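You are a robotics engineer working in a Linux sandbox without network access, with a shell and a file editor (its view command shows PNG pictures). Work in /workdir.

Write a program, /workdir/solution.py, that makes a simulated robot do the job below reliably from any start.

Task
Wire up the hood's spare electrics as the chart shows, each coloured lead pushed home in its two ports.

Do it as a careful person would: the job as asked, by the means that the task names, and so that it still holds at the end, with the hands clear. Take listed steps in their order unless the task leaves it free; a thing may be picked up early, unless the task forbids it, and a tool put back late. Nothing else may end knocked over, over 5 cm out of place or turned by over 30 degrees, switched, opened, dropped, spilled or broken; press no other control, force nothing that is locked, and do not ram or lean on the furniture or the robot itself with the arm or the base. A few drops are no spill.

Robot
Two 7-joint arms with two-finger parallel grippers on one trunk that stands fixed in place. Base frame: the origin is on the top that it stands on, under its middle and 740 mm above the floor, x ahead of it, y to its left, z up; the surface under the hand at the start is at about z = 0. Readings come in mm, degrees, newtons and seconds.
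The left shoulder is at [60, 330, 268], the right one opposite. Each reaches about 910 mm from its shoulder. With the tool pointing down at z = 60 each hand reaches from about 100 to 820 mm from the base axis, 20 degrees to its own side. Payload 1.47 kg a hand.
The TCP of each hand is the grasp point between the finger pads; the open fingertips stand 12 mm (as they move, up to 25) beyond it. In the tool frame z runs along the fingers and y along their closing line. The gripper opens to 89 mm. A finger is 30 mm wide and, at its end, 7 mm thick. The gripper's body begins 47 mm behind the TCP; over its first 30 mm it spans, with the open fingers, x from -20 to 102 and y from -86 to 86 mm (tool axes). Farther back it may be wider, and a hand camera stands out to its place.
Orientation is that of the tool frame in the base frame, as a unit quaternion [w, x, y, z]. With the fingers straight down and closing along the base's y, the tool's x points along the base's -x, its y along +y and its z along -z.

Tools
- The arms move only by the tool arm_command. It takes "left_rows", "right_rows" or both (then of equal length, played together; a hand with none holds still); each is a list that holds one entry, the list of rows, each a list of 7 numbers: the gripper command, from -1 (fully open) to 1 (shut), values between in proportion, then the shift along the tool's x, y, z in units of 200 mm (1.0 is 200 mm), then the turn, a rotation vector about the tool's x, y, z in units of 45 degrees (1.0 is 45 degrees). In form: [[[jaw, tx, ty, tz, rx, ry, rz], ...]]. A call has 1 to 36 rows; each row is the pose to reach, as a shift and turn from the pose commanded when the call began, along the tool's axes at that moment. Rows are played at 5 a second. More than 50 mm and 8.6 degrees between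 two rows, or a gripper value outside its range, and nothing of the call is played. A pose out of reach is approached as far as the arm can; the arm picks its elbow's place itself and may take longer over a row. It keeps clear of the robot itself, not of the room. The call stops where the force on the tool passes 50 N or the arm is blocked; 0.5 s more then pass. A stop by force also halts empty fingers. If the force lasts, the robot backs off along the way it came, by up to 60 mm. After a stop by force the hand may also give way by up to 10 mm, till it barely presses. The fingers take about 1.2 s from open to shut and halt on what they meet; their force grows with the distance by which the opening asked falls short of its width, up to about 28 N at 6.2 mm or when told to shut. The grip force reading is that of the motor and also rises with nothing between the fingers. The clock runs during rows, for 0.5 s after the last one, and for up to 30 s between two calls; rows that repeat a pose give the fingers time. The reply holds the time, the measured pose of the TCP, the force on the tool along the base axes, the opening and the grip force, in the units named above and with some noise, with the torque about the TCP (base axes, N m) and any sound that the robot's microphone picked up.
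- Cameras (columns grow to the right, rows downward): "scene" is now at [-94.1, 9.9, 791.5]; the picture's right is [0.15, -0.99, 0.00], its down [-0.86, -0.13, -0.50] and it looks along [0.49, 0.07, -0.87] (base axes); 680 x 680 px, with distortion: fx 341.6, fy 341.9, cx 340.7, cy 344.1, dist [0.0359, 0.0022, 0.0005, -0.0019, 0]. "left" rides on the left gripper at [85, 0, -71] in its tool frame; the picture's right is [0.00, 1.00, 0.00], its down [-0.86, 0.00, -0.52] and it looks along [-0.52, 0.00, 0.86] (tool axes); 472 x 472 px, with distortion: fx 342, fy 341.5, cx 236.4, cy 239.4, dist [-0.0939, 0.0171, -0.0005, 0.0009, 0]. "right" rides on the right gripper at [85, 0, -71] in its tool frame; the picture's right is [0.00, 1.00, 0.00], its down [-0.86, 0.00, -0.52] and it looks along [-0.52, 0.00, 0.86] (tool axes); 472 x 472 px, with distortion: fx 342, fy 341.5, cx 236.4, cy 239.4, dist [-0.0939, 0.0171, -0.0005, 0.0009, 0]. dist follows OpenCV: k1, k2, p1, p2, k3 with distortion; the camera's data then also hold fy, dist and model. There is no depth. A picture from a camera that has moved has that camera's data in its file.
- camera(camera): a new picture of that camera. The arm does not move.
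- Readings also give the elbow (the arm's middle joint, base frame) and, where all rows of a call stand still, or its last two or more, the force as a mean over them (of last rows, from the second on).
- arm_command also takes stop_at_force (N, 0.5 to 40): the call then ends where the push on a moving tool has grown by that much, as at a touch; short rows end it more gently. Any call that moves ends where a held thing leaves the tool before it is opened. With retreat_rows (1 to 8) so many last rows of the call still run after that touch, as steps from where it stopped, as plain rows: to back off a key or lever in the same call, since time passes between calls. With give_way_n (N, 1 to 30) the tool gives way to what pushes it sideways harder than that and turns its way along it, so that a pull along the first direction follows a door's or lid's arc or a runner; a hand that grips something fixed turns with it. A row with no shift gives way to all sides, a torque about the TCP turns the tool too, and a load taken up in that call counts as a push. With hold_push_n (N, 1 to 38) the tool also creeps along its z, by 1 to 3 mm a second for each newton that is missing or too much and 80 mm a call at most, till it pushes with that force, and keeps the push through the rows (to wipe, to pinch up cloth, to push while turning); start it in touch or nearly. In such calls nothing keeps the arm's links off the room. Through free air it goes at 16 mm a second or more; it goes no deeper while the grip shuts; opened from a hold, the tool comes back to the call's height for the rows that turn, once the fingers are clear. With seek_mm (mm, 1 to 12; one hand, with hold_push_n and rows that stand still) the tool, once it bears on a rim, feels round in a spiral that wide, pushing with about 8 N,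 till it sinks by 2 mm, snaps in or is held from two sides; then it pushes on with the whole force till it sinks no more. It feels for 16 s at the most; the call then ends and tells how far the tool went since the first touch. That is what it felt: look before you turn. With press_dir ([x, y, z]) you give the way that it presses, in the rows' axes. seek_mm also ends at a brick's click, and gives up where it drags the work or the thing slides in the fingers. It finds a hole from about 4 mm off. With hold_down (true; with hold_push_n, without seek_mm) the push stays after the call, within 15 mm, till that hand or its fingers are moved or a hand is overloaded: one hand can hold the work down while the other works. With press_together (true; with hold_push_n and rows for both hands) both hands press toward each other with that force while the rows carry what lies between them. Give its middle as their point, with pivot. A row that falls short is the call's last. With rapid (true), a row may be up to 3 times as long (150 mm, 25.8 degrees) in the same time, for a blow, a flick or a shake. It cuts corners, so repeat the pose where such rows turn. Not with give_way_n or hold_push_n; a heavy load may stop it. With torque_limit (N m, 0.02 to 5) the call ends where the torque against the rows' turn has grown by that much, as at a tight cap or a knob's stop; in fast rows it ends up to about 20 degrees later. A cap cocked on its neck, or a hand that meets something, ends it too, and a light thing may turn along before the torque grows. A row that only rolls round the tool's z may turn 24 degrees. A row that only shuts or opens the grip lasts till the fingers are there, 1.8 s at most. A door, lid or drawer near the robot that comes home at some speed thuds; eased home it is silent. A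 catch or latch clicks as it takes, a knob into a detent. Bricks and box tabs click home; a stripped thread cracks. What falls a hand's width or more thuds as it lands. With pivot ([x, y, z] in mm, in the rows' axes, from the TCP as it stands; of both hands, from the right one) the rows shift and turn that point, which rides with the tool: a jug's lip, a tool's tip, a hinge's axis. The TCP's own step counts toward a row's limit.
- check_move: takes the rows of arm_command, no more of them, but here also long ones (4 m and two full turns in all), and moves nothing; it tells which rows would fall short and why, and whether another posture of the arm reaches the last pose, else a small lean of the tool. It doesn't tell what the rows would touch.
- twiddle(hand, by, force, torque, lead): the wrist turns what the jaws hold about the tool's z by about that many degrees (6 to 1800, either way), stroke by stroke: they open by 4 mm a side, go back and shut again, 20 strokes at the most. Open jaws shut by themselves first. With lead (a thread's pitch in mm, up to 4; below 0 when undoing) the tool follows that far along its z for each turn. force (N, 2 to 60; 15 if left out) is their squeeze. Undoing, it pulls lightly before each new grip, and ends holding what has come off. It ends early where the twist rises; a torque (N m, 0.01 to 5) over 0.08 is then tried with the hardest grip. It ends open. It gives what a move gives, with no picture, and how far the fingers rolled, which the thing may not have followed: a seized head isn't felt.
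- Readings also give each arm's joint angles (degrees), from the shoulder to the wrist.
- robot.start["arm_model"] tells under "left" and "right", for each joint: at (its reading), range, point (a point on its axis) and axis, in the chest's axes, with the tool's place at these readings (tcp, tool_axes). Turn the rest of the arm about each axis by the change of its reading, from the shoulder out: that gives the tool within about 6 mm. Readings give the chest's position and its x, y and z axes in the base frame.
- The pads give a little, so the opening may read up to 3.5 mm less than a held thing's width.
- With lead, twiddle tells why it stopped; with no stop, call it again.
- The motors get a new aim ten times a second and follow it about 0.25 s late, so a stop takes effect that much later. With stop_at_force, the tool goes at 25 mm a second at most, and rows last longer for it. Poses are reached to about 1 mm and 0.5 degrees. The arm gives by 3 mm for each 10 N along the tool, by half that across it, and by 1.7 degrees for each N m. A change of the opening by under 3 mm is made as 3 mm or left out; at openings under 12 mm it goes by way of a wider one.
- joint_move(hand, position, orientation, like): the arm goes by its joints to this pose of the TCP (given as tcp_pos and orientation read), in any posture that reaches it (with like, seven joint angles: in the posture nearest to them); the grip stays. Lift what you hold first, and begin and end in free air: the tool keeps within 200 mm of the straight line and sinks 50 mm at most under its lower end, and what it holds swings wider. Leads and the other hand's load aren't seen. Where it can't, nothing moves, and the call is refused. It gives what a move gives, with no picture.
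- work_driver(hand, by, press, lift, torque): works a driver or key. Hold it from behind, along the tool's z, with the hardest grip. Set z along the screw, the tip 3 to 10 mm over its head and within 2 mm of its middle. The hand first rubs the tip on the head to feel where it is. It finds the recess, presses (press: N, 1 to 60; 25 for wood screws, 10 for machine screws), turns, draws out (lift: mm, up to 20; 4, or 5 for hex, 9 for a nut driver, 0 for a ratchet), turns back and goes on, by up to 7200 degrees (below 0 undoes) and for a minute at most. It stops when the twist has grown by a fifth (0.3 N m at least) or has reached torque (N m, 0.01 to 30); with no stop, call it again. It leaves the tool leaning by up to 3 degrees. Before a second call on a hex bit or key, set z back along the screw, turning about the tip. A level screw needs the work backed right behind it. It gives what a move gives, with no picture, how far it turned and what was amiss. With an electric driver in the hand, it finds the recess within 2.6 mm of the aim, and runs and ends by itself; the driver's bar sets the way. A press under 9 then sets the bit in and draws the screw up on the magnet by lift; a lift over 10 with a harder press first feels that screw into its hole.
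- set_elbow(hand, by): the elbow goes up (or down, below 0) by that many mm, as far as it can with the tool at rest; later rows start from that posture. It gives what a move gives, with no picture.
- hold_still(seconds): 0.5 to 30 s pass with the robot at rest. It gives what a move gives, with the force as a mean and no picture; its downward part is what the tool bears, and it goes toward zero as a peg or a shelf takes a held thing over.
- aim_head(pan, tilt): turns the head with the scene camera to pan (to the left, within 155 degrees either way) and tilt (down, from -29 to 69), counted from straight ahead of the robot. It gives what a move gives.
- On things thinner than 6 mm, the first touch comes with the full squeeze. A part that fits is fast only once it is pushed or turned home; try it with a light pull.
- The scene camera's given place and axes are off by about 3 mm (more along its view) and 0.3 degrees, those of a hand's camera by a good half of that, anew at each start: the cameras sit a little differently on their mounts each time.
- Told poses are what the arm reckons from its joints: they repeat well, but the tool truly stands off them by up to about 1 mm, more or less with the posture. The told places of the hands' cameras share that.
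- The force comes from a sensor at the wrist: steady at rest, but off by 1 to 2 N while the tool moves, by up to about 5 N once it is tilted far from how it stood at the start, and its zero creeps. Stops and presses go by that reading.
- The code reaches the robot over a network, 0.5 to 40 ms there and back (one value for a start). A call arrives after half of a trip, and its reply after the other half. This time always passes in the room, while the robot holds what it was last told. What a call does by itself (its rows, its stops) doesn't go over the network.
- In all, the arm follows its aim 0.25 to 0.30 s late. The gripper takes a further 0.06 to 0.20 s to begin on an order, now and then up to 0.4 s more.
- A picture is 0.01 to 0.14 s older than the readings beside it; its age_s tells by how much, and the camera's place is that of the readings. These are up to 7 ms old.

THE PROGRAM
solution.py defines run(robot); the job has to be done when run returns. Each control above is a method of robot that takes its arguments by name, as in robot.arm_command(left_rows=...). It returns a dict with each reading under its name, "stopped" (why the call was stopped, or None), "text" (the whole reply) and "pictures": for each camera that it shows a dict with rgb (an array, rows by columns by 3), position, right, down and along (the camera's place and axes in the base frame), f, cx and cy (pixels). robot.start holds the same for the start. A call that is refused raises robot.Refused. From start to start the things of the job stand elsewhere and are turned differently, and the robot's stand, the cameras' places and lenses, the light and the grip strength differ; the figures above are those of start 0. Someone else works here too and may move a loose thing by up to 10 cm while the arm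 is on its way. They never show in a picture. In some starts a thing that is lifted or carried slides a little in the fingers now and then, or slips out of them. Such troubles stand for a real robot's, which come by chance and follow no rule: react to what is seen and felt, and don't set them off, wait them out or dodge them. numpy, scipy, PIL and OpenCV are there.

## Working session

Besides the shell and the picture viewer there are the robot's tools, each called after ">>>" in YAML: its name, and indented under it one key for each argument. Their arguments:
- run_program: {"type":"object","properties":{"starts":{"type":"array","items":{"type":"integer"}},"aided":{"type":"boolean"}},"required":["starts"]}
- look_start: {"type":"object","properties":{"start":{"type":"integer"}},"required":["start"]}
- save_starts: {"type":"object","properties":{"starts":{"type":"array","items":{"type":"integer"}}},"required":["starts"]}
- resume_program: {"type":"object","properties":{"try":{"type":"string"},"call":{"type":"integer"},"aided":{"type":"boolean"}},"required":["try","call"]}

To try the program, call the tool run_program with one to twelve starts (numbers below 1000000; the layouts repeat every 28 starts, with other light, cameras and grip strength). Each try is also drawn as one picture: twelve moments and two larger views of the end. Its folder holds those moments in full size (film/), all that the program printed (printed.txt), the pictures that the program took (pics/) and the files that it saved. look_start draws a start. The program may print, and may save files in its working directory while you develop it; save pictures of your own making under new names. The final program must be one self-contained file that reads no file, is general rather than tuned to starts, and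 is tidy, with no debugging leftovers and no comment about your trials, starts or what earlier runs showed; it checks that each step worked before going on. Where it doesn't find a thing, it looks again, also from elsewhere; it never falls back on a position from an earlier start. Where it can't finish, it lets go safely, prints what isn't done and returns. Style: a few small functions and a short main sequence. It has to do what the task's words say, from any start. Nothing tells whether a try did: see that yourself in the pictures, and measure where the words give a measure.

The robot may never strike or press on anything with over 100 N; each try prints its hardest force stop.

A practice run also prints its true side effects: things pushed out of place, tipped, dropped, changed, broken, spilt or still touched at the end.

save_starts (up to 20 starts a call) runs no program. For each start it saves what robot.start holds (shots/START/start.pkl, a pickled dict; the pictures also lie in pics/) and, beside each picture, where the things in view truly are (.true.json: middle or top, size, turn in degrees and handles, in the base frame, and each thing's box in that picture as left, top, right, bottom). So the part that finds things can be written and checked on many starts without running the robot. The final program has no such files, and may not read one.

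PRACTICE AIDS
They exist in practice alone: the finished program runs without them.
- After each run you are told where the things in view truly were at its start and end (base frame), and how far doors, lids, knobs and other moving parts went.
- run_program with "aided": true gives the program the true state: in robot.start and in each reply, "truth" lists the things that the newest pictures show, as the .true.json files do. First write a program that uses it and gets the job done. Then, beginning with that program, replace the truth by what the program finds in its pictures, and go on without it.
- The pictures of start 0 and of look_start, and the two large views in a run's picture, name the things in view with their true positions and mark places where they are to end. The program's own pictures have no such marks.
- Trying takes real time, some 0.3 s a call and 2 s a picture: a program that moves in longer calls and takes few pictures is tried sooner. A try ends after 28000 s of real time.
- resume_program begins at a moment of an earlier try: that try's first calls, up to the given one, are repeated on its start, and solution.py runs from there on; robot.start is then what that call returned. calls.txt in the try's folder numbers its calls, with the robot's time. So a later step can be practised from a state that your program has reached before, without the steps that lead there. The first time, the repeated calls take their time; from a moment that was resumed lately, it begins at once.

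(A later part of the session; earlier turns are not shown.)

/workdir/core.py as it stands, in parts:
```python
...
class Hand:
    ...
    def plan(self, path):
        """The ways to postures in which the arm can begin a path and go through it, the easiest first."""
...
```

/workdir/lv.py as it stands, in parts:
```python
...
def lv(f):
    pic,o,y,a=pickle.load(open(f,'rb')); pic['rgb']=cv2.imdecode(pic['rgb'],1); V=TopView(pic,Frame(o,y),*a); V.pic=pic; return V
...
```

```bash
cd /workdir
cat > sum.sh <<'E'
grep -v '^   #' $1/log.txt | sed 's/< find  *\(left\|right\) \([a-z]*\) ([^)]*) = /find /; s/< plug_in = None/OK/; s/< push_home \(left\|right\)/push/; s/< grasp \(left\|right\)/grasp/; s/> plug_in /\n>/; s/> pull_free \(left\|right\) \(view[0-9]*\).*/pull \2/; s/< pull_free = //; s/  crowding/ cr/; s/fits True//; s/  no plan.*/noplan/; s/Plug//g; s/\.00//g; s/= True/+/; s/= False/-/' | tr '\n' ' ' | sed 's/ >/\n>/g; s/\(noplan \)\{2,\}/noplans /g' | cut -c1-${2:-700}
E
sh sum.sh runs/011_start0; tail -qn1 runs/011*/log.txt
```

```text
board [462.5  12.2   0. ] 0.35 ports [462.8   9.8   0. ] -0.17 1.0 
> blue find (view3 (-44,72 y2 s0.87))  cr 0  grasp F(-51,72 y2) 12 + push 135 -
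> lay_back left F(-51,72 y2) < lay_back = None find (view4 (-41,73 y-14 s0.88))  cr 0  grasp F(-48,74 y-14) 12 + push 135 + OK 
> blue find (view5 (-44,36 y-19 s0.88))  cr 0  grasp F(-50,39 y-19) 12 + push 330 + OK 
> green find (view6 (-75,392 y-11 s0.89))  cr 0  grasp F(-82,394 y-11) 12 + push 300 + OK 
> green find (view7 (-62,429 y30 s0.89))  cr 0  grasp F(-68,426 y30) 12 + push 45 + OK 
> brown find (view8 (-69,228 y-15 s0.76))  cr 140  pull view9 noplan grasp F(-203,265 y165) 3.20 - (-69,228 y-15 s0.76) find (view10 (-69,228 y-15 s0.77))  cr 139  pull view11 noplan grasp F(-203,265 y165) 3.20 - (-69,228 y-15 s0.77) find (view12 (-69,228 y-15 s0.77))  cr 138  pull view13 noplan grasp F(-203,265 y165) 3.20 - (-69,228 y-15 s0.77) find (view14 (-69,228 y-15 s0.76))  cr 138  pull view15 noplan grasp F(-203,264 y169) 3.20 - (-69,228 y-15 s0.76) find (view16 (-69,228 y-15 s0.77))  cr 140  pull view17 noplan grasp F(-203,265 y169) 3.20 - (-69,228 y-15 s0.77) find (view18 (-69,228 y-15 s0.77))  cr 137  pull view19 noplan grasp F(-203,265 y165) 3.20 - (-69,228 y-15 s0.77) find (view
> purple find (view24 (-129,292 y-23 s0.87))  cr 1  grasp F(-135,295 y-23) 12 + push 235 + OK 
> purple find (view25 (-143,255 y-20 s0.88))  cr 80  pull view26 noplans (-143,255 y-20 s0.88) find (view27 (-143,255 y-21 s0.88))  cr 78  pull view28 noplans (-143,255 y-21 s0.88) find (view29 (-143,255 y-21 s0.88))  cr 77  pull view30 noplans (-143,255 y-21 s0.88) find (view31 (-143,255 y-20 s0.88))  cr 75  pull view32 noplans (-143,255 y-20 s0.88) find (view33 (-143,255 y-21 s0.88))  cr 77  pull view34 noplans (-143,255 y-21 s0.88) find (view35 (-143,255 y-21 s0.88))  cr 78  pull view36 noplans (-143,255 y-21 s0.88) find (view37 (-143,255 y-21 s0.88))  cr 76  pull view38 noplans (-143,255 y-21 s0.88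) find (view39 (-143,255 y-21 s0.88))  cr 79  pull view40 noplans (-143,255 y-21 s0.88) < p
> pink find (view41 (-136,123 y-36 s0.88))  cr 10  grasp F(-142,127 y-36) 12 + push 75 + OK 
> pink find (view43 (-144,29 y-62 s0.89))  cr 49  pull view44 grasp F(-165,68 y-66) 3.20 + (-209,59 y0 s0) find (view46 (-203,46 y-38 s0.88))  cr 6  grasp F(-209,50 y-38) 12 + push 205 + OK ports [465.3   9.9   0. ] 0.09 0.875 
> red find (view51 (-49,-31 y-4 s0.85))  cr 41  pull view52 grasp F(-178,-25 y-0) 3.20 + (-99,44 y0 s0) find (view55 (-110,-3 y-24 s0.87))  cr 266  pull view56 grasp F(-242,38 y-16) 3.20 - (-110,-3 y-24 s0.87) find (view57 (-110,-4 y-21 s0.87))  cr 246  pull view58 grasp F(-239,32 y-13) 3.20 + (-160,-34 y0 s0) find (view60 (-163,-12 y16 s0.85))  cr 38  pull view61 grasp F(-205,-23 y12) 3.20 + (-213,-57 y0 s0) find (view62 (-175,14 y5 s0.85))  cr 36  pull view63 grasp F(-259,10 y1) 3.20 - (-175,14 y5 s0.85) find (view64 (-174,14 y4 s0.85))  cr 40  pull view65 grasp F(-308,15 y-12) 3.20 - (-174,14 y4 s0.85) find (view66 (-175,14 y4 s0.85))  cr 40  pull view67 grasp F(-249,10 y0) 3.20 + (-225,4
> orange find (view71 (-60,-249 y12 s0.82))  cr 56  pull view72 grasp F(-191,-275 y16) 3.20 - (-60,-249 y12 s0.82) find (view73 (-60,-249 y12 s0.83))  cr 52  pull view74 grasp F(-191,-275 y16) 3.20 - (-60,-249 y12 s0.83) find (view75 (-60,-249 y12 s0.83))  cr 53  pull view76 grasp F(-192,-275 y12) 3.20 - (-60,-249 y12 s0.83) find (view77 (-60,-249 y12 s0.83))  cr 54  pull view78 grasp F(-192,-275 y16) 3.20 - (-60,-249 y12 s0.83) find (view79 (-60,-249 y12 s0.82))  cr 54  pull view80 grasp F(-191,-275 y16) 3.20 - (-60,-249 y12 s0.82) find (view81 (-60,-249 y12 s0.83))  cr 53  pull view82 grasp F(-192,-275 y16) 3.20 - (-60,-249 y12 s0.83) find (view83 (-60,-249 y12 s0.83))  cr 54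  pull view84 
> white find (view87 (-87,-77 y9 s0.72))  cr 0  grasp F(-94,-78 y9) 12 + push -45 + OK 
> white find (view88 (-52,-122 y-16 s0.72))  cr 0  grasp F(-59,-120 y-16) 12 + push -205 + OK 
> yellow find (view89 (-77,-153 y-6 s0.84))  cr 42  pull view90 grasp F(-210,-137 y-6) 3.20 - (-77,-153 y-6 s0.84) find (view91 (-77,-153 y-5 s0.84))  cr 39  pull view92 grasp F(-210,-139 y-5) 3.20 - (-77,-153 y-5 s0.84) find (view93 (-77,-153 y-5 s0.84))  cr 41  pull view94 grasp F(-210,-141 y-5) 3.20 - (-77,-153 y-5 s0.84) find (view95 (-77,-153 y-4 s0.84))  cr 40  pull view96 grasp F(-211,-142 y-4) 3.20 + (-127,-228 y0 s0) find (view98 (-133,-181 y17 s0.74))  cr 316  pull view99 grasp F(-263,-212 y13) 3.20 - (-133,-181 y17 s0.74) find (view100 (-133,-181 y17 s0.74))  cr 319  pull view101 grasp F(-263,-212 y13) 3.20 - (-133,-181 y17 s0.74) find (view102 (-133,-181 y17 s0.74))  cr 314  pull
> black find (view106 (-153,-253 y4 s0.65))  cr 125  pull view107 grasp F(-227,-258 y4) 3.20 + (-218,-163 y0 s0) find (view108 (-173,-283 y-15 s0.70))  cr 124  pull view109 noplans grasp F(-241,-268 y173) 3.20 - (-173,-283 y-15 s0.70) find (view110 (-173,-283 y-15 s0.70))  cr 130  pull view111 noplans grasp F(-240,-268 y173) 3.20 - (-173,-283 y-15 s0.70) find (view112 (-173,-283 y-14 s0.71))  cr 128  pull view113 noplans grasp F(-240,-268 y174) 3.20 - (-173,-283 y-14 s0.71) find (view114 (-173,-283 y-14 s0.68))  cr 124  pull view115 noplans grasp F(-240,-268 y174) 3.20 - (-173,-283 y-14 s0.68) find (view116 (-173,-283 y-15 s0.68))  cr 125  pull view117 noplans grasp F(-240,-268 y173) 3.20 - 
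real 1714 s
real 624 s
real 2401 s
real 2189 s
real 1691 s
real 1713 s
```

```bash
cd /workdir && cat core.py
```

```text
"""Wires the hood's units as their chart shows. Lengths are in mm, angles in degrees, forces in N."""
from collections import namedtuple

import cv2
import numpy as np
from numpy.linalg import norm
from scipy import optimize
from scipy.spatial.transform import Rotation

# The board of units, measured ahead of its face and left of the switch unit's middle.
PORTS = np.r_[360, 330, 300, 235, 205, 135:-136:-30, -205:-326:-30].astype(float)
PORT_Z, BOX_TOP, BENCH = 42., 72., 600.
MAT, WOOD = (100, 117, 108), (115, 88, 55)
TOPS = [(0, 85, -350, 385, (70, 62, 52)), (0, 85, 275, 385, (190, 190, 188)),
        (48, 73, 331, 372, (165, 38, 35)), (0, 85, 179, 261, (175, 172, 138)),
        (0, 85, -160, 160, (115, 118, 130)), (42, 79, -99, 100, (180, 180, 175)),
        (0, 85, -350, -180, (48, 50, 54))]

# Each lead's colour as the chart prints it, and its tone (see tone) against the mat.
INKS = dict(green=(70, 130, 80), purple=(100, 60, 150), brown=(115, 85, 65), pink=(235, 150, 185),
            blue=(50, 90, 175), red=(195, 45, 50), white=(235, 235, 235), yellow=(235, 205, 60),
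            black=(45, 45, 48), orange=(230, 125, 55))
TONES = dict(green=(-.18, -.39, -.37), purple=(-.12, .4, .59), brown=(-.36, .36, -.21), pink=(.25, .49, .17),
             blue=(-.17, -.27, .48), red=(-.31, 1., .02), white=(.56, .12, .04), yellow=(.02, .26, -.98),
             black=(-.88, .07, .02), orange=(-.18, .61, -.62))
PLUG_RADIUS, PLUG_HALF, CORD = 6., 12., 3.2

# The hand: the open finger's outline (tool x, z), its working opening and the TCP's working heights.
FINGER = np.array([(-14.3, -24), (-14.3, 10.4), (14.2, 10.4), (25.7, -.9), (25.7, -25)])
OPENING, GRIP_BACK = 22., 7.
GRIP_Z, CARRY_Z, CLEAR_Z, SURVEY_Z = 26., 90., 170., 290.
UP = np.array([0., 0., 1.])

Plug = namedtuple('Plug', 'middle yaw score')


class Stuck(Exception):
    """A step that could not be done."""


# ---------------------------------------------------------------- geometry

def heading(yaw):
    return np.array([np.cos(np.radians(yaw)), np.sin(np.radians(yaw)), 0.])


def bearing(vector):
    return np.degrees(np.arctan2(vector[1], vector[0]))


def wrap(angle):
    return (angle + 180) % 360 - 180


class Frame:
    """Level axes on the bench: ahead along yaw, left and up."""

    def __init__(self, origin, yaw):
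        self.origin, self.yaw = np.array([origin[0], origin[1], 0.]), yaw
        self.axes = np.array([heading(yaw), heading(yaw + 90), UP])

    def at(self, ahead, left=0., up=0.):
        return self.origin + np.stack(np.broadcast_arrays(ahead, left, up), -1) @ self.axes

    def local(self, point):
        return (point - self.origin) @ self.axes.T

    def pose(self, ahead, left, up, pitch=0.):
        """The tool there, fingers down and pitched forward, its camera behind it."""
        return self.at(ahead, left, up), Rotation.from_euler('ZY', [self.yaw, 180 - pitch], degrees=True)


def steps_along(start, path, pace):
    """The poses of a path, cut into steps that the arm takes in one row each."""
    steps = []
    for (p, r), (goal, facing) in zip([start, *path], path):
        turn = (r.inv() * facing).as_rotvec()
        count = int(max(norm(goal - p) / pace, np.degrees(norm(turn)) / 8.4)) + 1
        steps += [(p + k * (goal - p), r * Rotation.from_rotvec(k * turn)) for k in np.arange(1, count + 1) / count]
    return steps


def polish(misfit, start, steps):
    simplex = start + np.eye(len(start) + 1, len(start), -1) * steps
    return optimize.minimize(misfit, start, method='Nelder-Mead',
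                             options=dict(initial_simplex=simplex, xatol=.05, fatol=1e-4))


# ---------------------------------------------------------------- pictures

def camera_axes(pic):
    return np.array([pic['right'], pic['down'], pic['along']])


def project(pic, points):
    x, y, z = np.moveaxis((points - pic['position']) @ camera_axes(pic).T, -1, 0)
    z = np.maximum(z, .4 * np.hypot(x, y) + 1e-6)
    x, y = x / z, y / z
    k1, k2, p1, p2, k3 = pic['dist']
    r2 = x * x + y * y
    gain = 1 + r2 * (k1 + r2 * (k2 + r2 * k3))
    return np.stack([pic['cx'] + pic['f'] * (x * gain + 2 * p1 * x * y + p2 * (r2 + 2 * x * x)),
                     pic['cy'] + pic['fy'] * (y * gain + 2 * p2 * x * y + p1 * (r2 + 2 * y * y))], -1)


def sample(pic, image, points, outside=np.nan):
    """What an image taken like pic shows at a grid of points in the room."""
    pixels = project(pic, points).astype(np.float32)
    return cv2.remap(image, pixels[..., 0], pixels[..., 1], cv2.INTER_LINEAR, borderValue=(outside,) * 4)


def soften(image, width):
    return cv2.GaussianBlur(image, (0, 0), width)


def log_colour(rgb):
    return np.log(np.asarray(rgb, np.float32) + 12)


def tone(rgb, ground):
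    """Lightness, redness and blueness of a colour against the ground that it lies on."""
    r, g, b = np.moveaxis(np.log((rgb / ground + .1) / 1.1), -1, 0)
    return np.stack([(r + g + b) / 3, r - g, b - g], -1).astype(np.float32)


def camera_error(pic, position, rotation, width):
    """How far a hand camera sits off its told place, in its own axes, from the open fingers' outline."""
    edge = np.diff(FINGER, axis=0)[:, None]
    along = FINGER[:-1, None] + np.linspace(.2, .8, 15)[:, None] * edge
    outward = edge[..., ::-1] * (-1, 1) / norm(edge, axis=-1, keepdims=True)
    xz = np.array([along + outward, along - outward]).reshape(2, -1, 2)
    points = np.concatenate([np.insert(xz, 1, y, -1) for y in (width / 2, -width / 2)], 1)
    points = position + points @ rotation.as_matrix().T

    def misfit(error):
        outside, inside = sample(pic, grey, points - error @ camera_axes(pic))
        return np.nanmean(inside - outside)

    error = np.zeros(3)
    for blur in (4, 1.2):
        grey = soften(log_colour(pic['rgb']).mean(-1), blur)
        error = polish(misfit, error, 1).x
    return error


# ---------------------------------------------------------------- the board and its chart

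def board_model():
    """Points on the units' tops and faces and on the mat before them, with their colours."""
    rows = [(a, BOX_TOP) for a in range(2, 85, 4)] + [(0, z) for z in range(16, 70, 8)]
    rows += [(-3, 9)] + [(a, 0) for a in range(-26, -10, 4)]
    ahead, left, up = points = np.array([np.broadcast_arrays(a, np.arange(-368., 405, 4), z)
                                         for a, z in rows]).swapaxes(0, 1)
    colours = np.where(up[..., None] == 9, WOOD, MAT)
    for near, far, rightmost, leftmost, colour in TOPS:
        colours[(ahead >= near) & (ahead < far) & (left >= rightmost) & (left < leftmost) & (up > 12)] = colour
    return points, log_colour(colours)


def match_board(pic):
    """The board's frame in a picture of the head camera, and how well the board matches there."""
    def detail(image):
        image = image + 2 * (image - image.mean(-1, keepdims=True))
        return image - cv2.blur(image, (41, 41))

    def rough(yaw):
        turned = Frame((0, 0), yaw)
        view = detail(sample(pic, image, turned.at(ahead, left, BOX_TOP), 4.5))
        match = cv2.matchTemplate(view, model[points[2, :, 0] == BOX_TOP], cv2.TM_CCOEFF_NORMED)
        _, score, _, (j, i) = cv2.minMaxLoc(match)
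        return score, *turned.at(ahead[i, j] - points[0, 0, 0], left[i, j] - points[1, 0, 0])[:2], yaw

    def misfit(x):
        view = detail(sample(pic, image, Frame(x, x[2]).at(*points), 4.5))
        return -np.corrcoef(view.ravel(), model.ravel())[0, 1]

    points, colours = board_model()
    model, image = detail(colours), log_colour(pic['rgb'])
    ahead, left = np.mgrid[100:800:4., -800:800:4.]
    fit = polish(misfit, np.array(max(map(rough, np.arange(-90, 90, 3.)))[1:]), (12, 8, 2))
    return Frame(fit.x, fit.x[2]), -fit.fun


def match_ports(board, pics):
    """The board's frame refined on the row of port holes, and the share of the holes in view that fit."""
    def moved(x):
        return Frame(board.at(x[0], x[1]), board.yaw + x[2])

    def holes(x):
        points = moved(x).at(0, PORTS[None], PORT_Z)
        return np.concatenate([sample(pic, dark, points)[0] for pic, dark in zip(pics, spots)])

    def misfit(x):
        return -np.nansum(holes(x))

    greys = [log_colour(pic['rgb']).mean(-1) for pic in pics]
    spots = [np.tanh(8 * (soften(grey, 4) - soften(grey, 2))) for grey in greys]
    best = polish(misfit, min(np.mgrid[-14:15:2, -10:11:2, -1.5:1.6:.5].reshape(3, -1).T, key=misfit), (1, 1, .2)).x
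    seen = holes(best)
    return moved(best), np.mean(seen[np.isfinite(seen)] > .25)


def match_chart(pic, board):
    """Each colour's two ports, from the coloured dots under the chart's port names; None if unclear."""
    def reading(row, first, scale):
        cost = unlike[row, np.round(first + scale * (PORTS[0] - PORTS)).astype(int)]
        colours = optimize.linear_sum_assignment(cost.repeat(2, 1))[1] // 2
        return cost[np.arange(len(PORTS)), colours].mean(), colours, cost.argmin(1)

    height, left = np.mgrid[30:-50:-1., 290:-290:-1.]
    view = sample(pic, pic['rgb'], board.at(218 + .342 * height, left, 275 + .94 * height), 0)
    paper = cv2.morphologyEx(cv2.blur(view, (3, 3)), cv2.MORPH_CLOSE, np.ones((41, 41))) + 1.
    ink = tone(cv2.blur(view, (3, 7)), paper)
    unlike = norm((ink[:, :, None] - tone(np.array(list(INKS.values())), 235.)) * (.7, 1, 1), axis=-1)
    _, colours, likeliest = min((reading(row, first, scale) for row in range(10, 70, 3) for first in range(30, 190)
                                 for scale in np.linspace(.525, .545, 5)), key=lambda r: r[0])
    if np.sum(colours != likeliest) <= 1:
        return {name: list(PORTS[colours == k]) for k, name in enumerate(INKS)}


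# ---------------------------------------------------------------- the leads on the mat

def mat_colour(rgb, known):
    """The bare mat's colour at every place of a view, under the light that falls there."""
    hue = tone(rgb, np.median(rgb[known], 0) + 1.)[..., 1:]
    plain = cv2.erode(np.float32(known & (norm(hue, axis=-1) < .25)), np.ones((3, 3)))[..., None]
    filled = soften(rgb * plain, 12) / (soften(plain, 12)[..., None] + 1e-9)
    return cv2.medianBlur(np.where(plain > 0, rgb, filled).astype(np.uint8), 41) + 1.


def lead_shares(rgb, mat):
    """For every pixel, how likely it shows each lead and not the mat."""
    tones = np.array(list(TONES.values()))
    ratios = 1.1 * np.exp(tones @ np.linalg.inv([[1 / 3, 1, 0], [1 / 3, -1, -1], [1 / 3, 0, 1]])) - .1
    expected = np.float32(mat[:, :, None] * ratios)
    expected = tone(expected / np.maximum(expected.max(-1, keepdims=True) / 255, 1), mat[:, :, None])
    seen, weights = tone(rgb, mat), np.float32((.5, 1, 1))
    unlike = norm((seen[:, :, None] - expected) * weights, axis=-1) / (.7 + norm(expected * weights, axis=-1))
    bare = norm((seen - np.clip(seen[..., :1], -.3, .1) * (1, 0, 0)) * weights, axis=-1) / .9
    odds = np.exp(-30 * np.dstack([unlike, bare]))
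    return np.float32(odds / odds.sum(-1, keepdims=True))[..., :-1]


class TopView:
    """A hand camera's picture laid flat at a height, a pixel to the millimetre, and sorted by colour."""
< truncated lines 275-418 >
... -1)) / norm(sideways, axis=-1)
        return max(1 - min(gaps.min(), own.min()) / 60, swing.max() / 290)


class Hand:
    """One arm with its gripper and camera, working at a board."""

    def __init__(self, robot, side, board):
        self.robot, self.side, self.board, self.opening = robot, side, board, OPENING
        self.sign = 1 if side == 'left' else -1
        self.arm = Arm(robot.start['arm_model'][side], robot.start['chest position'])
        self.read(robot.start)
        self.camera_error = camera_error(robot.start['pictures'][side], *self.aim, self.width)

    def read(self, reply, aim=None):
        """Take in a reply; tells whether the tool got to its aim, which later rows then count from."""
        position, orientation, angles, self.width = (reply[f'{self.side}_{name}'] for name in (
            'tcp_pos', 'orientation', 'joint angles', 'gripper_width'))
        self.angles, self.text = np.radians(angles), reply['text']
        pose = np.array(position), Rotation.from_quat(np.roll(orientation, -1))
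        there = (aim is not None and not reply['stopped'] and norm(pose[0] - aim[0]) < 8
                 and (pose[1].inv() * aim[1]).magnitude() < .05)
        self.aim = aim if there else pose
        return there

    def move(self, *path, opening=None, pace=45, **options):
        """Go straight from pose to pose; tells whether the last one was reached."""
        self.opening = self.opening if opening is None else opening
        steps = steps_along(self.aim, path or [self.aim], pace)
        while steps:
            call, steps, origin, back = steps[:36], steps[36:], self.aim[0], self.aim[1].inv()
            rows = [np.r_[1 - self.opening / 44.7, back.apply(p - origin) / 200,
                          (back * r).as_rotvec(degrees=True) / 45].tolist() for p, r in call]
            if not self.read(self.robot.arm_command(**{self.side + '_rows': [rows]}, **options), call[-1]):
                return False
        return True

    def rise(self):
        if self.aim[0][2] < CLEAR_Z - 10:
            self.move((np.r_[self.aim[0][:2], CLEAR_Z], self.aim[1]))

    def way_to(self, posture):
        """The postures on the way to one. A wrist swings wide as it is rewound, so it does that in the open."""
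        if np.all(abs(posture - self.angles)[[4, 6]] < (1.5, 3.5)):
            return [posture]
        azimuth = self.arm.azimuth(self.board.at(-130, 180 * self.sign))
        return [np.r_[np.radians([azimuth, -7, 0, 117, 172 * np.sign(q[4]), -72] if abs(q[4]) > 1.5 else
                                 [azimuth, -38, 0, 141, 0, 77]), q[6]] for q in (self.angles, posture)] + [posture]

    def plan(self, path):
        """The ways to postures in which the arm can begin a path and go through it, the easiest first."""
        choices = []
        for posture in self.arm.postures(path[0]):
            way, along = self.way_to(posture), self.arm.follow(posture, steps_along(path[0], path, 45))
            if along:
                between = np.linspace([self.angles, *way[:-1]], way, 7)[1:].reshape(-1, 7)
                strains = self.arm.strain(along, self.board), self.arm.strain(between, self.board)
                choices += [(strains[0] + .2 * len(way), way)] * int(max(strains) < 1)
        return [way for _, way in sorted(choices, key=lambda choice: choice[0])]

    def travel(self, *path):
        """Go through free air to a path's first pose, in a posture that suits the whole path."""
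        for way in self.plan(path)[:1]:
            poses = [self.arm.pose(posture) for posture in way[:-1]] + [path[0]]
            try:
                for (position, rotation), posture in zip(poses, way):
                    reply = self.robot.joint_move(hand=self.side, position=position.tolist(),
                                                  orientation=np.roll(rotation.as_quat(), 1).tolist(),
                                                  like=np.degrees(posture).tolist())
                    if not self.read(reply, (position, rotation)) and reply['stopped']:
                        return False
            except self.robot.Refused:
                return False
            return self.read(self.robot.hold_still(seconds=.5), path[0])
        return False

    def park(self):
        self.rise()
        self.travel(self.board.pose(-150, 420 * self.sign, 300))

    def picture(self, *poses):
        """A picture from the first of these poses that the arm reaches."""
        if not any(map(self.travel, poses)):
            raise Stuck('a viewpoint is out of reach')
        pic = dict(self.robot.camera(camera=self.side)['pictures'][self.side])
        pic['position'] = pic['position'] + self.camera_error @ camera_axes(pic)
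        return pic

    def look_down(self, place, up=CLEAR_Z, height=PLUG_RADIUS):
        """The view from above of a place before the board."""
        poses = (Frame(place, self.board.yaw + turn).pose(75 - up / 3, 0, up) for turn in (0, 50, -50, 100, -100))
        return TopView(self.picture(*poses), self.board, height)

    def fits(self, grip):
        """Whether the hand, down on the mat at a grip, keeps clear of the units and the wall."""
        ahead, left, _ = self.board.local(grip.at(*np.array([(18, 18, -30, -30, -105, -105), (45, -45, 60, -60, 45, -45)]))).T
        return np.all(((ahead < -4) | (abs(left - 17) > 440)) & (left > -BENCH))

    def grasp(self, grip, thickness):
        """Come down on a grip and shut; unless just one thing of this thickness is held, let go and rise."""
        if self.move(grip.pose(0, 0, GRIP_Z + 18)) and self.move(grip.pose(0, 0, GRIP_Z), pace=3, stop_at_force=5):
            self.move(opening=0)
            if self.holds(thickness):
                return True
        self.let_go()
        return False

    def holds(self, thickness):
        return abs(self.width - thickness) < 1.2

    def let_go(self):
        self.move(opening=OPENING)
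        self.rise()


# ---------------------------------------------------------------- the job

def find_board(robot):
    pic = robot.start['pictures']['scene']
    for pan, tilt in ((0, 55), (30, 55), (-30, 55), (None, None)):
        board, score = match_board(pic)
        if score > .4:
            return board
        if pan is None:
            raise Stuck('the board of units was not found')
        robot.aim_head(pan=pan, tilt=tilt)
        pic = robot.camera(camera='scene')['pictures']['scene']


def read_chart(hand):
    for ahead, left in ((-90, 0), (-70, 50 * hand.sign), (-120, -30 * hand.sign)):
        chart = match_chart(hand.picture(hand.board.pose(ahead, left, 380, 42)), hand.board)
        if chart:
            return chart
    raise Stuck('the chart could not be read')


def measure_ports(hand):
    """Correct the hand's frame of the board on the ports of its side, as its own camera sees them."""
    for shift in (0, -20, 20):
        places = (70, 290) if hand.sign > 0 else (-45, -255)
        pics = [hand.picture(hand.board.pose(-75, left + shift, 125, 25)) for left in places]
        board, share = match_ports(hand.board, pics)
        if share > .6:
            hand.board = board
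            return
    raise Stuck('the ports were not found')


def loose_plugs(view, colour, filled):
    """The plugs of a colour in a view, but for those that sit in the filled ports."""
    def in_port(plug):
        lifted = view.board.local(plug.middle)
        lifted += (view.eye - lifted) * (PORT_Z - PLUG_RADIUS) / (view.eye[2] - PLUG_RADIUS)
        return any(lifted[0] > -45 and abs(lifted[1] - port) < 10 for port in filled)
    return [plug for plug in view.plugs(colour) if not in_port(plug)][:2 - len(filled)]


class Job:
    def __init__(self, robot):
        board = find_board(robot)
        self.hands = [Hand(robot, side, board) for side in ('left', 'right')]
        self.busy, self.chart, self.filled, self.sightings = None, {}, {c: [] for c in TONES}, {c: [] for c in TONES}

    def call(self, hand):
        """Give the bench to one hand."""
        if hand is not self.busy:
            self.hands[hand.sign > 0].park()
            self.busy = hand
        return hand

    def look(self, hand, place, up=CLEAR_Z):
        """Look down on a place, and note the loose plugs there."""
        view = self.call(hand).look_down(place, up)
        for colour, earlier in self.sightings.items():
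            now = loose_plugs(view, colour, self.filled[colour]) if len(self.filled[colour]) < 2 else []
            self.sightings[colour] = now + [p for p in earlier if not view.shows(Frame(*p[:2]).at(*np.mgrid[-36:37:36, -36:37:36]))
                                            and all(norm(p.middle - q.middle) > 15 for q in now)]
        return view

    def find(self, hand, colour, ports):
        """A view from above a loose plug of this colour, and that plug."""
        def way(plug):
            return min(norm(hand.board.at(-20, port) - plug.middle) for port in ports)

        sweep = [hand.board.at(ahead, hand.sign * left) for ahead in (-130, -230) for left in (110, 370, -150)]
        for _ in range(12):
            if self.sightings[colour]:
                self.sightings[colour].sort(key=way)
                place = self.sightings[colour].pop(0).middle
                view = self.look(hand, place)
                near = [p for p in loose_plugs(view, colour, self.filled[colour]) if norm(p.middle - place) < 50]
                if near:
                    return view, min(near, key=lambda p: way(p) + 10 * view.crowding(colour, grip_on(p), PLUG_RADIUS))
            elif sweep:
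                self.look(hand, sweep.pop(0), SURVEY_Z)
        raise Stuck(f'no loose {colour} plug was found')

    def plug_in(self, colour):
        """Push one loose plug of this colour home in one of its empty ports."""
        ports = [port for port in self.chart[colour] if port not in self.filled[colour]]
        hand, fumbled = self.hands[int(np.mean(ports) < 0)], False
        for _ in range(8):
            view, plug = self.find(hand, colour, ports)
            grip = grip_on(plug)
            port = min(ports, key=lambda port: abs(hand.board.local(plug.middle)[1] - port))
            route = route_to_port(hand.board, grip, port)
            if (fumbled or view.crowding(colour, grip, PLUG_RADIUS) > 15 or not hand.fits(grip)
                    or not hand.travel(grip.pose(0, 0, CLEAR_Z), grip.pose(0, 0, GRIP_Z), *route)):
                view = self.look(hand, plug.middle - 50 * heading(plug.yaw))
                self.sightings[colour].insert(0, pull_free(hand, view, colour, plug))
                fumbled = False
            elif not hand.grasp(grip, 2 * PLUG_RADIUS):
                fumbled = True
            elif hand.move(*route, pace=25) and hand.holds(2 * PLUG_RADIUS) and push_home(hand, port):
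                hand.let_go()
                self.filled[colour].append(port)
                self.sightings[colour] = [p for p in self.sightings[colour] if norm(p.middle - plug.middle) > 9]
                return
            else:
                lay_back(hand, grip)
        raise Stuck(f'a {colour} plug would not go in')


def grip_on(plug):
    return Frame(plug.middle - GRIP_BACK * heading(plug.yaw), plug.yaw)


def port_pose(board, port, gap):
    """The tool, holding a plug with its shoulder a gap short of a port."""
    return board.pose(-gap - PLUG_HALF - GRIP_BACK, port, PORT_Z + GRIP_Z - PLUG_RADIUS)


def route_to_port(board, grip, port):
    return grip.pose(-8, 0, CARRY_Z), board.pose(-55, port, CARRY_Z), port_pose(board, port, 26), port_pose(board, port, 19)


def push_home(hand, port):
    """Push the held plug into a port; tells whether it snapped in."""
    hand.move(port_pose(hand.board, port, -5), pace=1.5, stop_at_force=18)
    if 'snap' not in hand.text and hand.holds(2 * PLUG_RADIUS):
        hand.move(hold_push_n=22, seek_mm=5, press_dir=[-1, 0, 0])
    return 'snap' in hand.text


def lay_back(hand, grip):
    """Put the held plug down where it was taken from, so that it can be taken afresh."""
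    ahead, left, _ = hand.board.local(hand.aim[0])
    back = hand.aim[0] + hand.board.axes[0] * min(-50 - ahead, 0)
    if hand.holds(2 * PLUG_RADIUS):
        hand.move((back, hand.aim[1]), pace=8)
        hand.move((np.r_[back[:2], CARRY_Z], hand.aim[1]), grip.pose(0, 0, CARRY_Z), grip.pose(0, 0, GRIP_Z + 18), pace=25)
        hand.move(grip.pose(0, 0, GRIP_Z + 1), pace=3, stop_at_force=5)
    hand.let_go()


def pull_free(hand, view, colour, plug):
    """Draw a plug by its cord to a clear place, facing the board; tells where it should then lie."""
    def clutter(place):
        ahead, left, _ = board.local(place.origin)
        return (sum(view.crowding(colour, Frame(place.at(a, v), board.yaw), 0) for a, v in ((8, 6), (-8, -6)))
                + .2 * norm(place.origin - plug.middle) + 2 * max(ahead - here[0] + 50, 0) * (here[0] > -230) + 5 * max(abs(left) - 450, 0))

    board = hand.board
    here = board.local(plug.middle)
    place = min((Frame(board.at(np.clip(here[0] + a, -280, -70), here[1] + v), board.yaw)
                 for a in range(-110, 41, 15) for v in range(-90, 91, 15)), key=clutter)
    cord = view.cord(colour, plug)[3:]
    for k in sorted(range(len(cord)), key=lambda k: view.crowding(colour, cord[k], CORD / 2) + k)[:8]:
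        length = 39 + 5 * k
        for grip in (cord[k], Frame(cord[k].origin, cord[k].yaw + 180)):
            turn = np.clip(wrap(board.yaw - cord[k].yaw), -90, 90)
            end = Frame(place.at(-length), grip.yaw + turn)
            out = Frame(cord[k].at(-25), grip.yaw)
            route = out.pose(0, 0, GRIP_Z + 12), end.pose(0, 0, GRIP_Z + 20), end.pose(0, 0, GRIP_Z + 6)
            if hand.fits(grip) and hand.fits(end) and hand.travel(grip.pose(0, 0, CLEAR_Z), grip.pose(0, 0, GRIP_Z), *route):
                if not hand.grasp(grip, CORD):
                    return plug
                hand.move(*route, pace=5, stop_at_force=6)
                hand.let_go()
                return Plug(place.origin, board.yaw, 0)
    return plug


def run(robot):
    job = Job(robot)
    job.chart = read_chart(job.call(job.hands[0]))
    for hand in job.hands:
        measure_ports(job.call(hand))
        for left in (380, 110):
            job.look(hand, hand.board.at(-130, hand.sign * left), SURVEY_Z)
        mine = [c for c in job.chart if np.mean(job.chart[c]) * hand.sign > 0]
        for colour in sorted(mine, key=lambda c: -max([hand.board.local(p.middle)[0] for p in job.sightings[c]] + [-999])):
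            try:
                while len(job.filled[colour]) < 2:
                    job.plug_in(colour)
            except Stuck as trouble:
                print(trouble)
        for left in (270, 80):
            hand.look_down(hand.board.at(-40, hand.sign * left), CLEAR_Z, PORT_Z)
    job.busy.park()
    print({c: len(p) for c, p in job.filled.items() if len(p) < 2})
```

```bash
cd /workdir && cat dev.py sum.sh lv.py build.sh; ls runs
```

```text
# ================================================================ development logging (not in the final file)
import pickle as _pickle, time as _time, traceback as _tb, re as _re
_LOG, _N, _T0, _ROBOT = [None], [0, 0], _time.time(), [None]
def _log(*a):
    if _LOG[0] is None: _LOG[0] = open('log.txt', 'w')
    print(*a, file=_LOG[0], flush=True)
def _s(x, B=None):
    B = B or _B[0]
    if isinstance(x, Plug): return 'Plug(%.0f,%.0f y%.0f s%.2f)' % (*B.local(x.middle)[:2], wrap(x.yaw - B.yaw), x.score)
    if isinstance(x, Frame): return 'F(%.0f,%.0f y%.0f)' % (*B.local(x.origin)[:2], wrap(x.yaw - B.yaw))
    if isinstance(x, TopView): return 'view%d' % x.number
    if isinstance(x, Hand): return x.side
    if isinstance(x, Job): return ''
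    if isinstance(x, (tuple, list)): return '(' + ' '.join(map(_s, x)) + ')'
    if isinstance(x, (float, np.floating)): return '%.2f' % x
    if isinstance(x, Rotation): return 'y%.0f' % wrap(bearing(-x.as_matrix()[:, 0]) - B.yaw)
    if isinstance(x, np.ndarray): return str((B.local(x) if x.shape == (3,) else x).round(1).tolist())
    if isinstance(x, dict) and 'rgb' in x: return 'pic'
    return str(x)
_B = [Frame((0, 0), 0)]
class _Robot:
    def __init__(s, r): s._r = r; s.start = r.start; s.Refused = r.Refused
    def __getattr__(s, name):
        def call(**k):
            _N[0] += 1
            try: r = getattr(s._r, name)(**k)
            except s.Refused as e:
                _log('   #%d %s REFUSED %s' % (_N[0], name, e)); raise
            side = k.get('hand') or ('left' if 'left_rows' in k else 'right' if 'right_rows' in k else None)
            if name == 'check_move' and 'fall short' in r['text']: _log('   check', r['text'][:200])
            if side and side + '_tcp_pos' in r:
                extra = [l[:110] for l in r['text'].split('\n') if not l.startswith(('left_', 'right_', 'chest', 'head', 'clock', 'left joints allow', 'right joints allow'))]
                R = Rotation.from_quat(np.roll(r[side + '_orientation'], -1))
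                _log('   #%d t%.0f %s %s%s %s %s w%.1f F%s j%s el%.0f %s' % (_N[0], r['clock'], side[0].upper(), name[:5], len(k[side + '_rows'][0]) if side + '_rows' in k else '', _s(np.array(r[side + '_tcp_pos'])), _s(R), r[side + '_gripper_width'],
                     np.round(_B[0].axes @ r[side + '_wrist_force']).astype(int).tolist(), np.round(np.array(r[side + '_joint angles'])[[1, 2, 4, 5, 6]]).astype(int).tolist(), _B[0].local(np.array(r[side + '_elbow']))[1], ' | '.join(extra)))
            return r
        return call
def _trace(owner, name, quiet=False):
    f = owner[name] if isinstance(owner, dict) else getattr(owner, name)
    def g(*a, **k):
        if not quiet: _log('>', name, *map(_s, a))
        try: r = f(*a, **k)
        except Stuck as e:
            _log('<', name, 'STUCK', e); raise
        _log('<', name, *(map(_s, a) if quiet else ()), '=', _s(r))
        return r
    if isinstance(owner, dict): owner[name] = g
    else: setattr(owner, name, g)
_tv = TopView.__init__
def _tv2(self, pic, board, *a):
    _N[1] += 1; self.number = _N[1]
    _pickle.dump((dict(pic, rgb=cv2.imencode('.png', pic['rgb'])[1]), board.origin, board.yaw, a), open('view%03d.pkl' % _N[1], 'wb'))
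    _tv(self, pic, board, *a)
TopView.__init__ = _tv2
_fb = find_board
def find_board(robot):
    b = _fb(robot); _log('board', b.origin.round(1), round(b.yaw, 2)); _B[0] = b; return b
_mp = match_ports
def match_ports(board, pics):
    b, s = _mp(board, pics); _log('ports', b.origin.round(1), round(b.yaw, 2), s); _B[0] = b; return b, s
for _n in ('pull_free', 'lay_back'): _trace(globals(), _n)
for _n in ('push_home',): _trace(globals(), _n, True)
for _n in ('plug_in',): _trace(Job, _n)
for _n in ('find',): _trace(Job, _n, True)
for _n in ('grasp',): _trace(Hand, _n, True)
_pl = Hand.plan
def _pl2(self, path):
    r = _pl(self, path)
    if not r: _log('  no plan', _s(list(path)))
    return r
Hand.plan = _pl2
_cr = TopView.crowding
_fd = Job.find
def _fd2(self, hand, colour, ports):
    v, p = _fd(self, hand, colour, ports); _log('  crowding %.0f fits %s' % (v.crowding(colour, grip_on(p), PLUG_RADIUS), hand.fits(grip_on(p)))); return v, p
Job.find = _fd2
_run = run
def run(robot):
    try: _run(_Robot(robot))
    except Exception:
        _log(_tb.format_exc()); print(_tb.format_exc()[-600:])
    _log('real %.0f s' % (_time.time() - _T0))
grep -v '^   #' $1/log.txt | sed 's/< find  *\(left\|right\) \([a-z]*\) ([^)]*) = /find /; s/< plug_in = None/OK/; s/< push_home \(left\|right\)/push/; s/< grasp \(left\|right\)/grasp/; s/> plug_in /\n>/; s/> pull_free \(left\|right\) \(view[0-9]*\).*/pull \2/; s/< pull_free = //; s/  crowding/ cr/; s/fits True//; s/  no plan.*/noplan/; s/Plug//g; s/\.00//g; s/= True/+/; s/= False/-/' | tr '\n' ' ' | sed 's/ >/\n>/g; s/\(noplan \)\{2,\}/noplans /g' | cut -c1-${2:-700}
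from core import *
from view import save
import pickle, glob, sys
def lv(f):
    pic,o,y,a=pickle.load(open(f,'rb')); pic['rgb']=cv2.imdecode(pic['rgb'],1); V=TopView(pic,Frame(o,y),*a); V.pic=pic; return V
PAL=np.array([(0,200,0),(150,0,220),(130,70,20),(255,140,200),(0,60,255),(255,0,0),(255,255,255),(255,230,0),(0,0,0),(255,130,0)],np.float32)
def draw(V,k=1.5,marks=(),both=True,title=''):
    out=[]; sh=np.dstack(list(V.leads.values())); F=[(c,p) for c in TONES for p in V.plugs(c)]
    for j,im in enumerate((np.clip(V.rgb*(120/np.median(V.rgb[V.known])),0,255).astype(np.uint8),(sh@PAL+((1-sh.sum(-1))*V.known)[...,None]*(110,125,120)).astype(np.uint8))[:1+both]):
        im=cv2.resize(np.ascontiguousarray(im[::-1,::-1]),None,fx=k,fy=k,interpolation=cv2.INTER_CUBIC)
        def px(p):
            c=V.board.local(p)[...,:2]-V.corner
            return np.round(((np.array(V.known.shape)-1-c)[...,::-1]+.5)*k-.5).astype(np.int32)
        for n,p in F*(j==both):
            P=Frame(*p[:2]).at(*np.array([(-12,8),(12,8),(26,0),(12,-8),(-12,-8)]).T)
            cv2.polylines(im,[px(P)],True,(0,255,255)); cv2.putText(im,'%s%.2f'%(n[:3],p.score),tuple(px(p.middle-25*heading(p.yaw)).tolist()),0,.35,(0,255,255))
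        for m in marks: cv2.polylines(im,[px(np.array(m))],False,(255,0,255))
        cv2.putText(im,title,(3,14),0,.5,(255,255,0))
        out.append(im)
    return out
def grid(ims,n):
    h=max(i.shape[0] for i in ims); w=max(i.shape[1] for i in ims); ims=[np.pad(i,((0,h-i.shape[0]),(0,w-i.shape[1]),(0,0))) for i in ims]
    ims+=[ims[0]*0]*(-len(ims)%n); return np.vstack([np.hstack(ims[k:k+n]) for k in range(0,len(ims),n)])
if __name__=='__main__':
    # python lv.py both|raw run:n,n run:n
    ims=[]
    for a in sys.argv[2:]:
        r,ns=a.split(':'); d=glob.glob(f'runs/{r}')[0] if '_' in r else sorted(glob.glob(f'runs/*_start{r}'))[-1]
        for n in ns.split(','):
            V=lv(f'{d}/view{int(n):03d}.pkl'); ims+=draw(V,min(1.5,620/V.known.shape[1]),both=sys.argv[1]=='both',title=f'{r}:{n}')
    save('a',grid(ims,2 if sys.argv[1]=='both' and len(ims)<9 else 3 if sys.argv[1]=='raw' else 2))
cat /workdir/core.py /workdir/dev.py > /workdir/solution.py
002_start1
004_start0
005_start0
006_start0
008_start1
008_start18
008_start21
008_start5
009_start18
009_start6
010_start6
011_start0
011_start18
011_start2
011_start21
011_start5
011_start6
```

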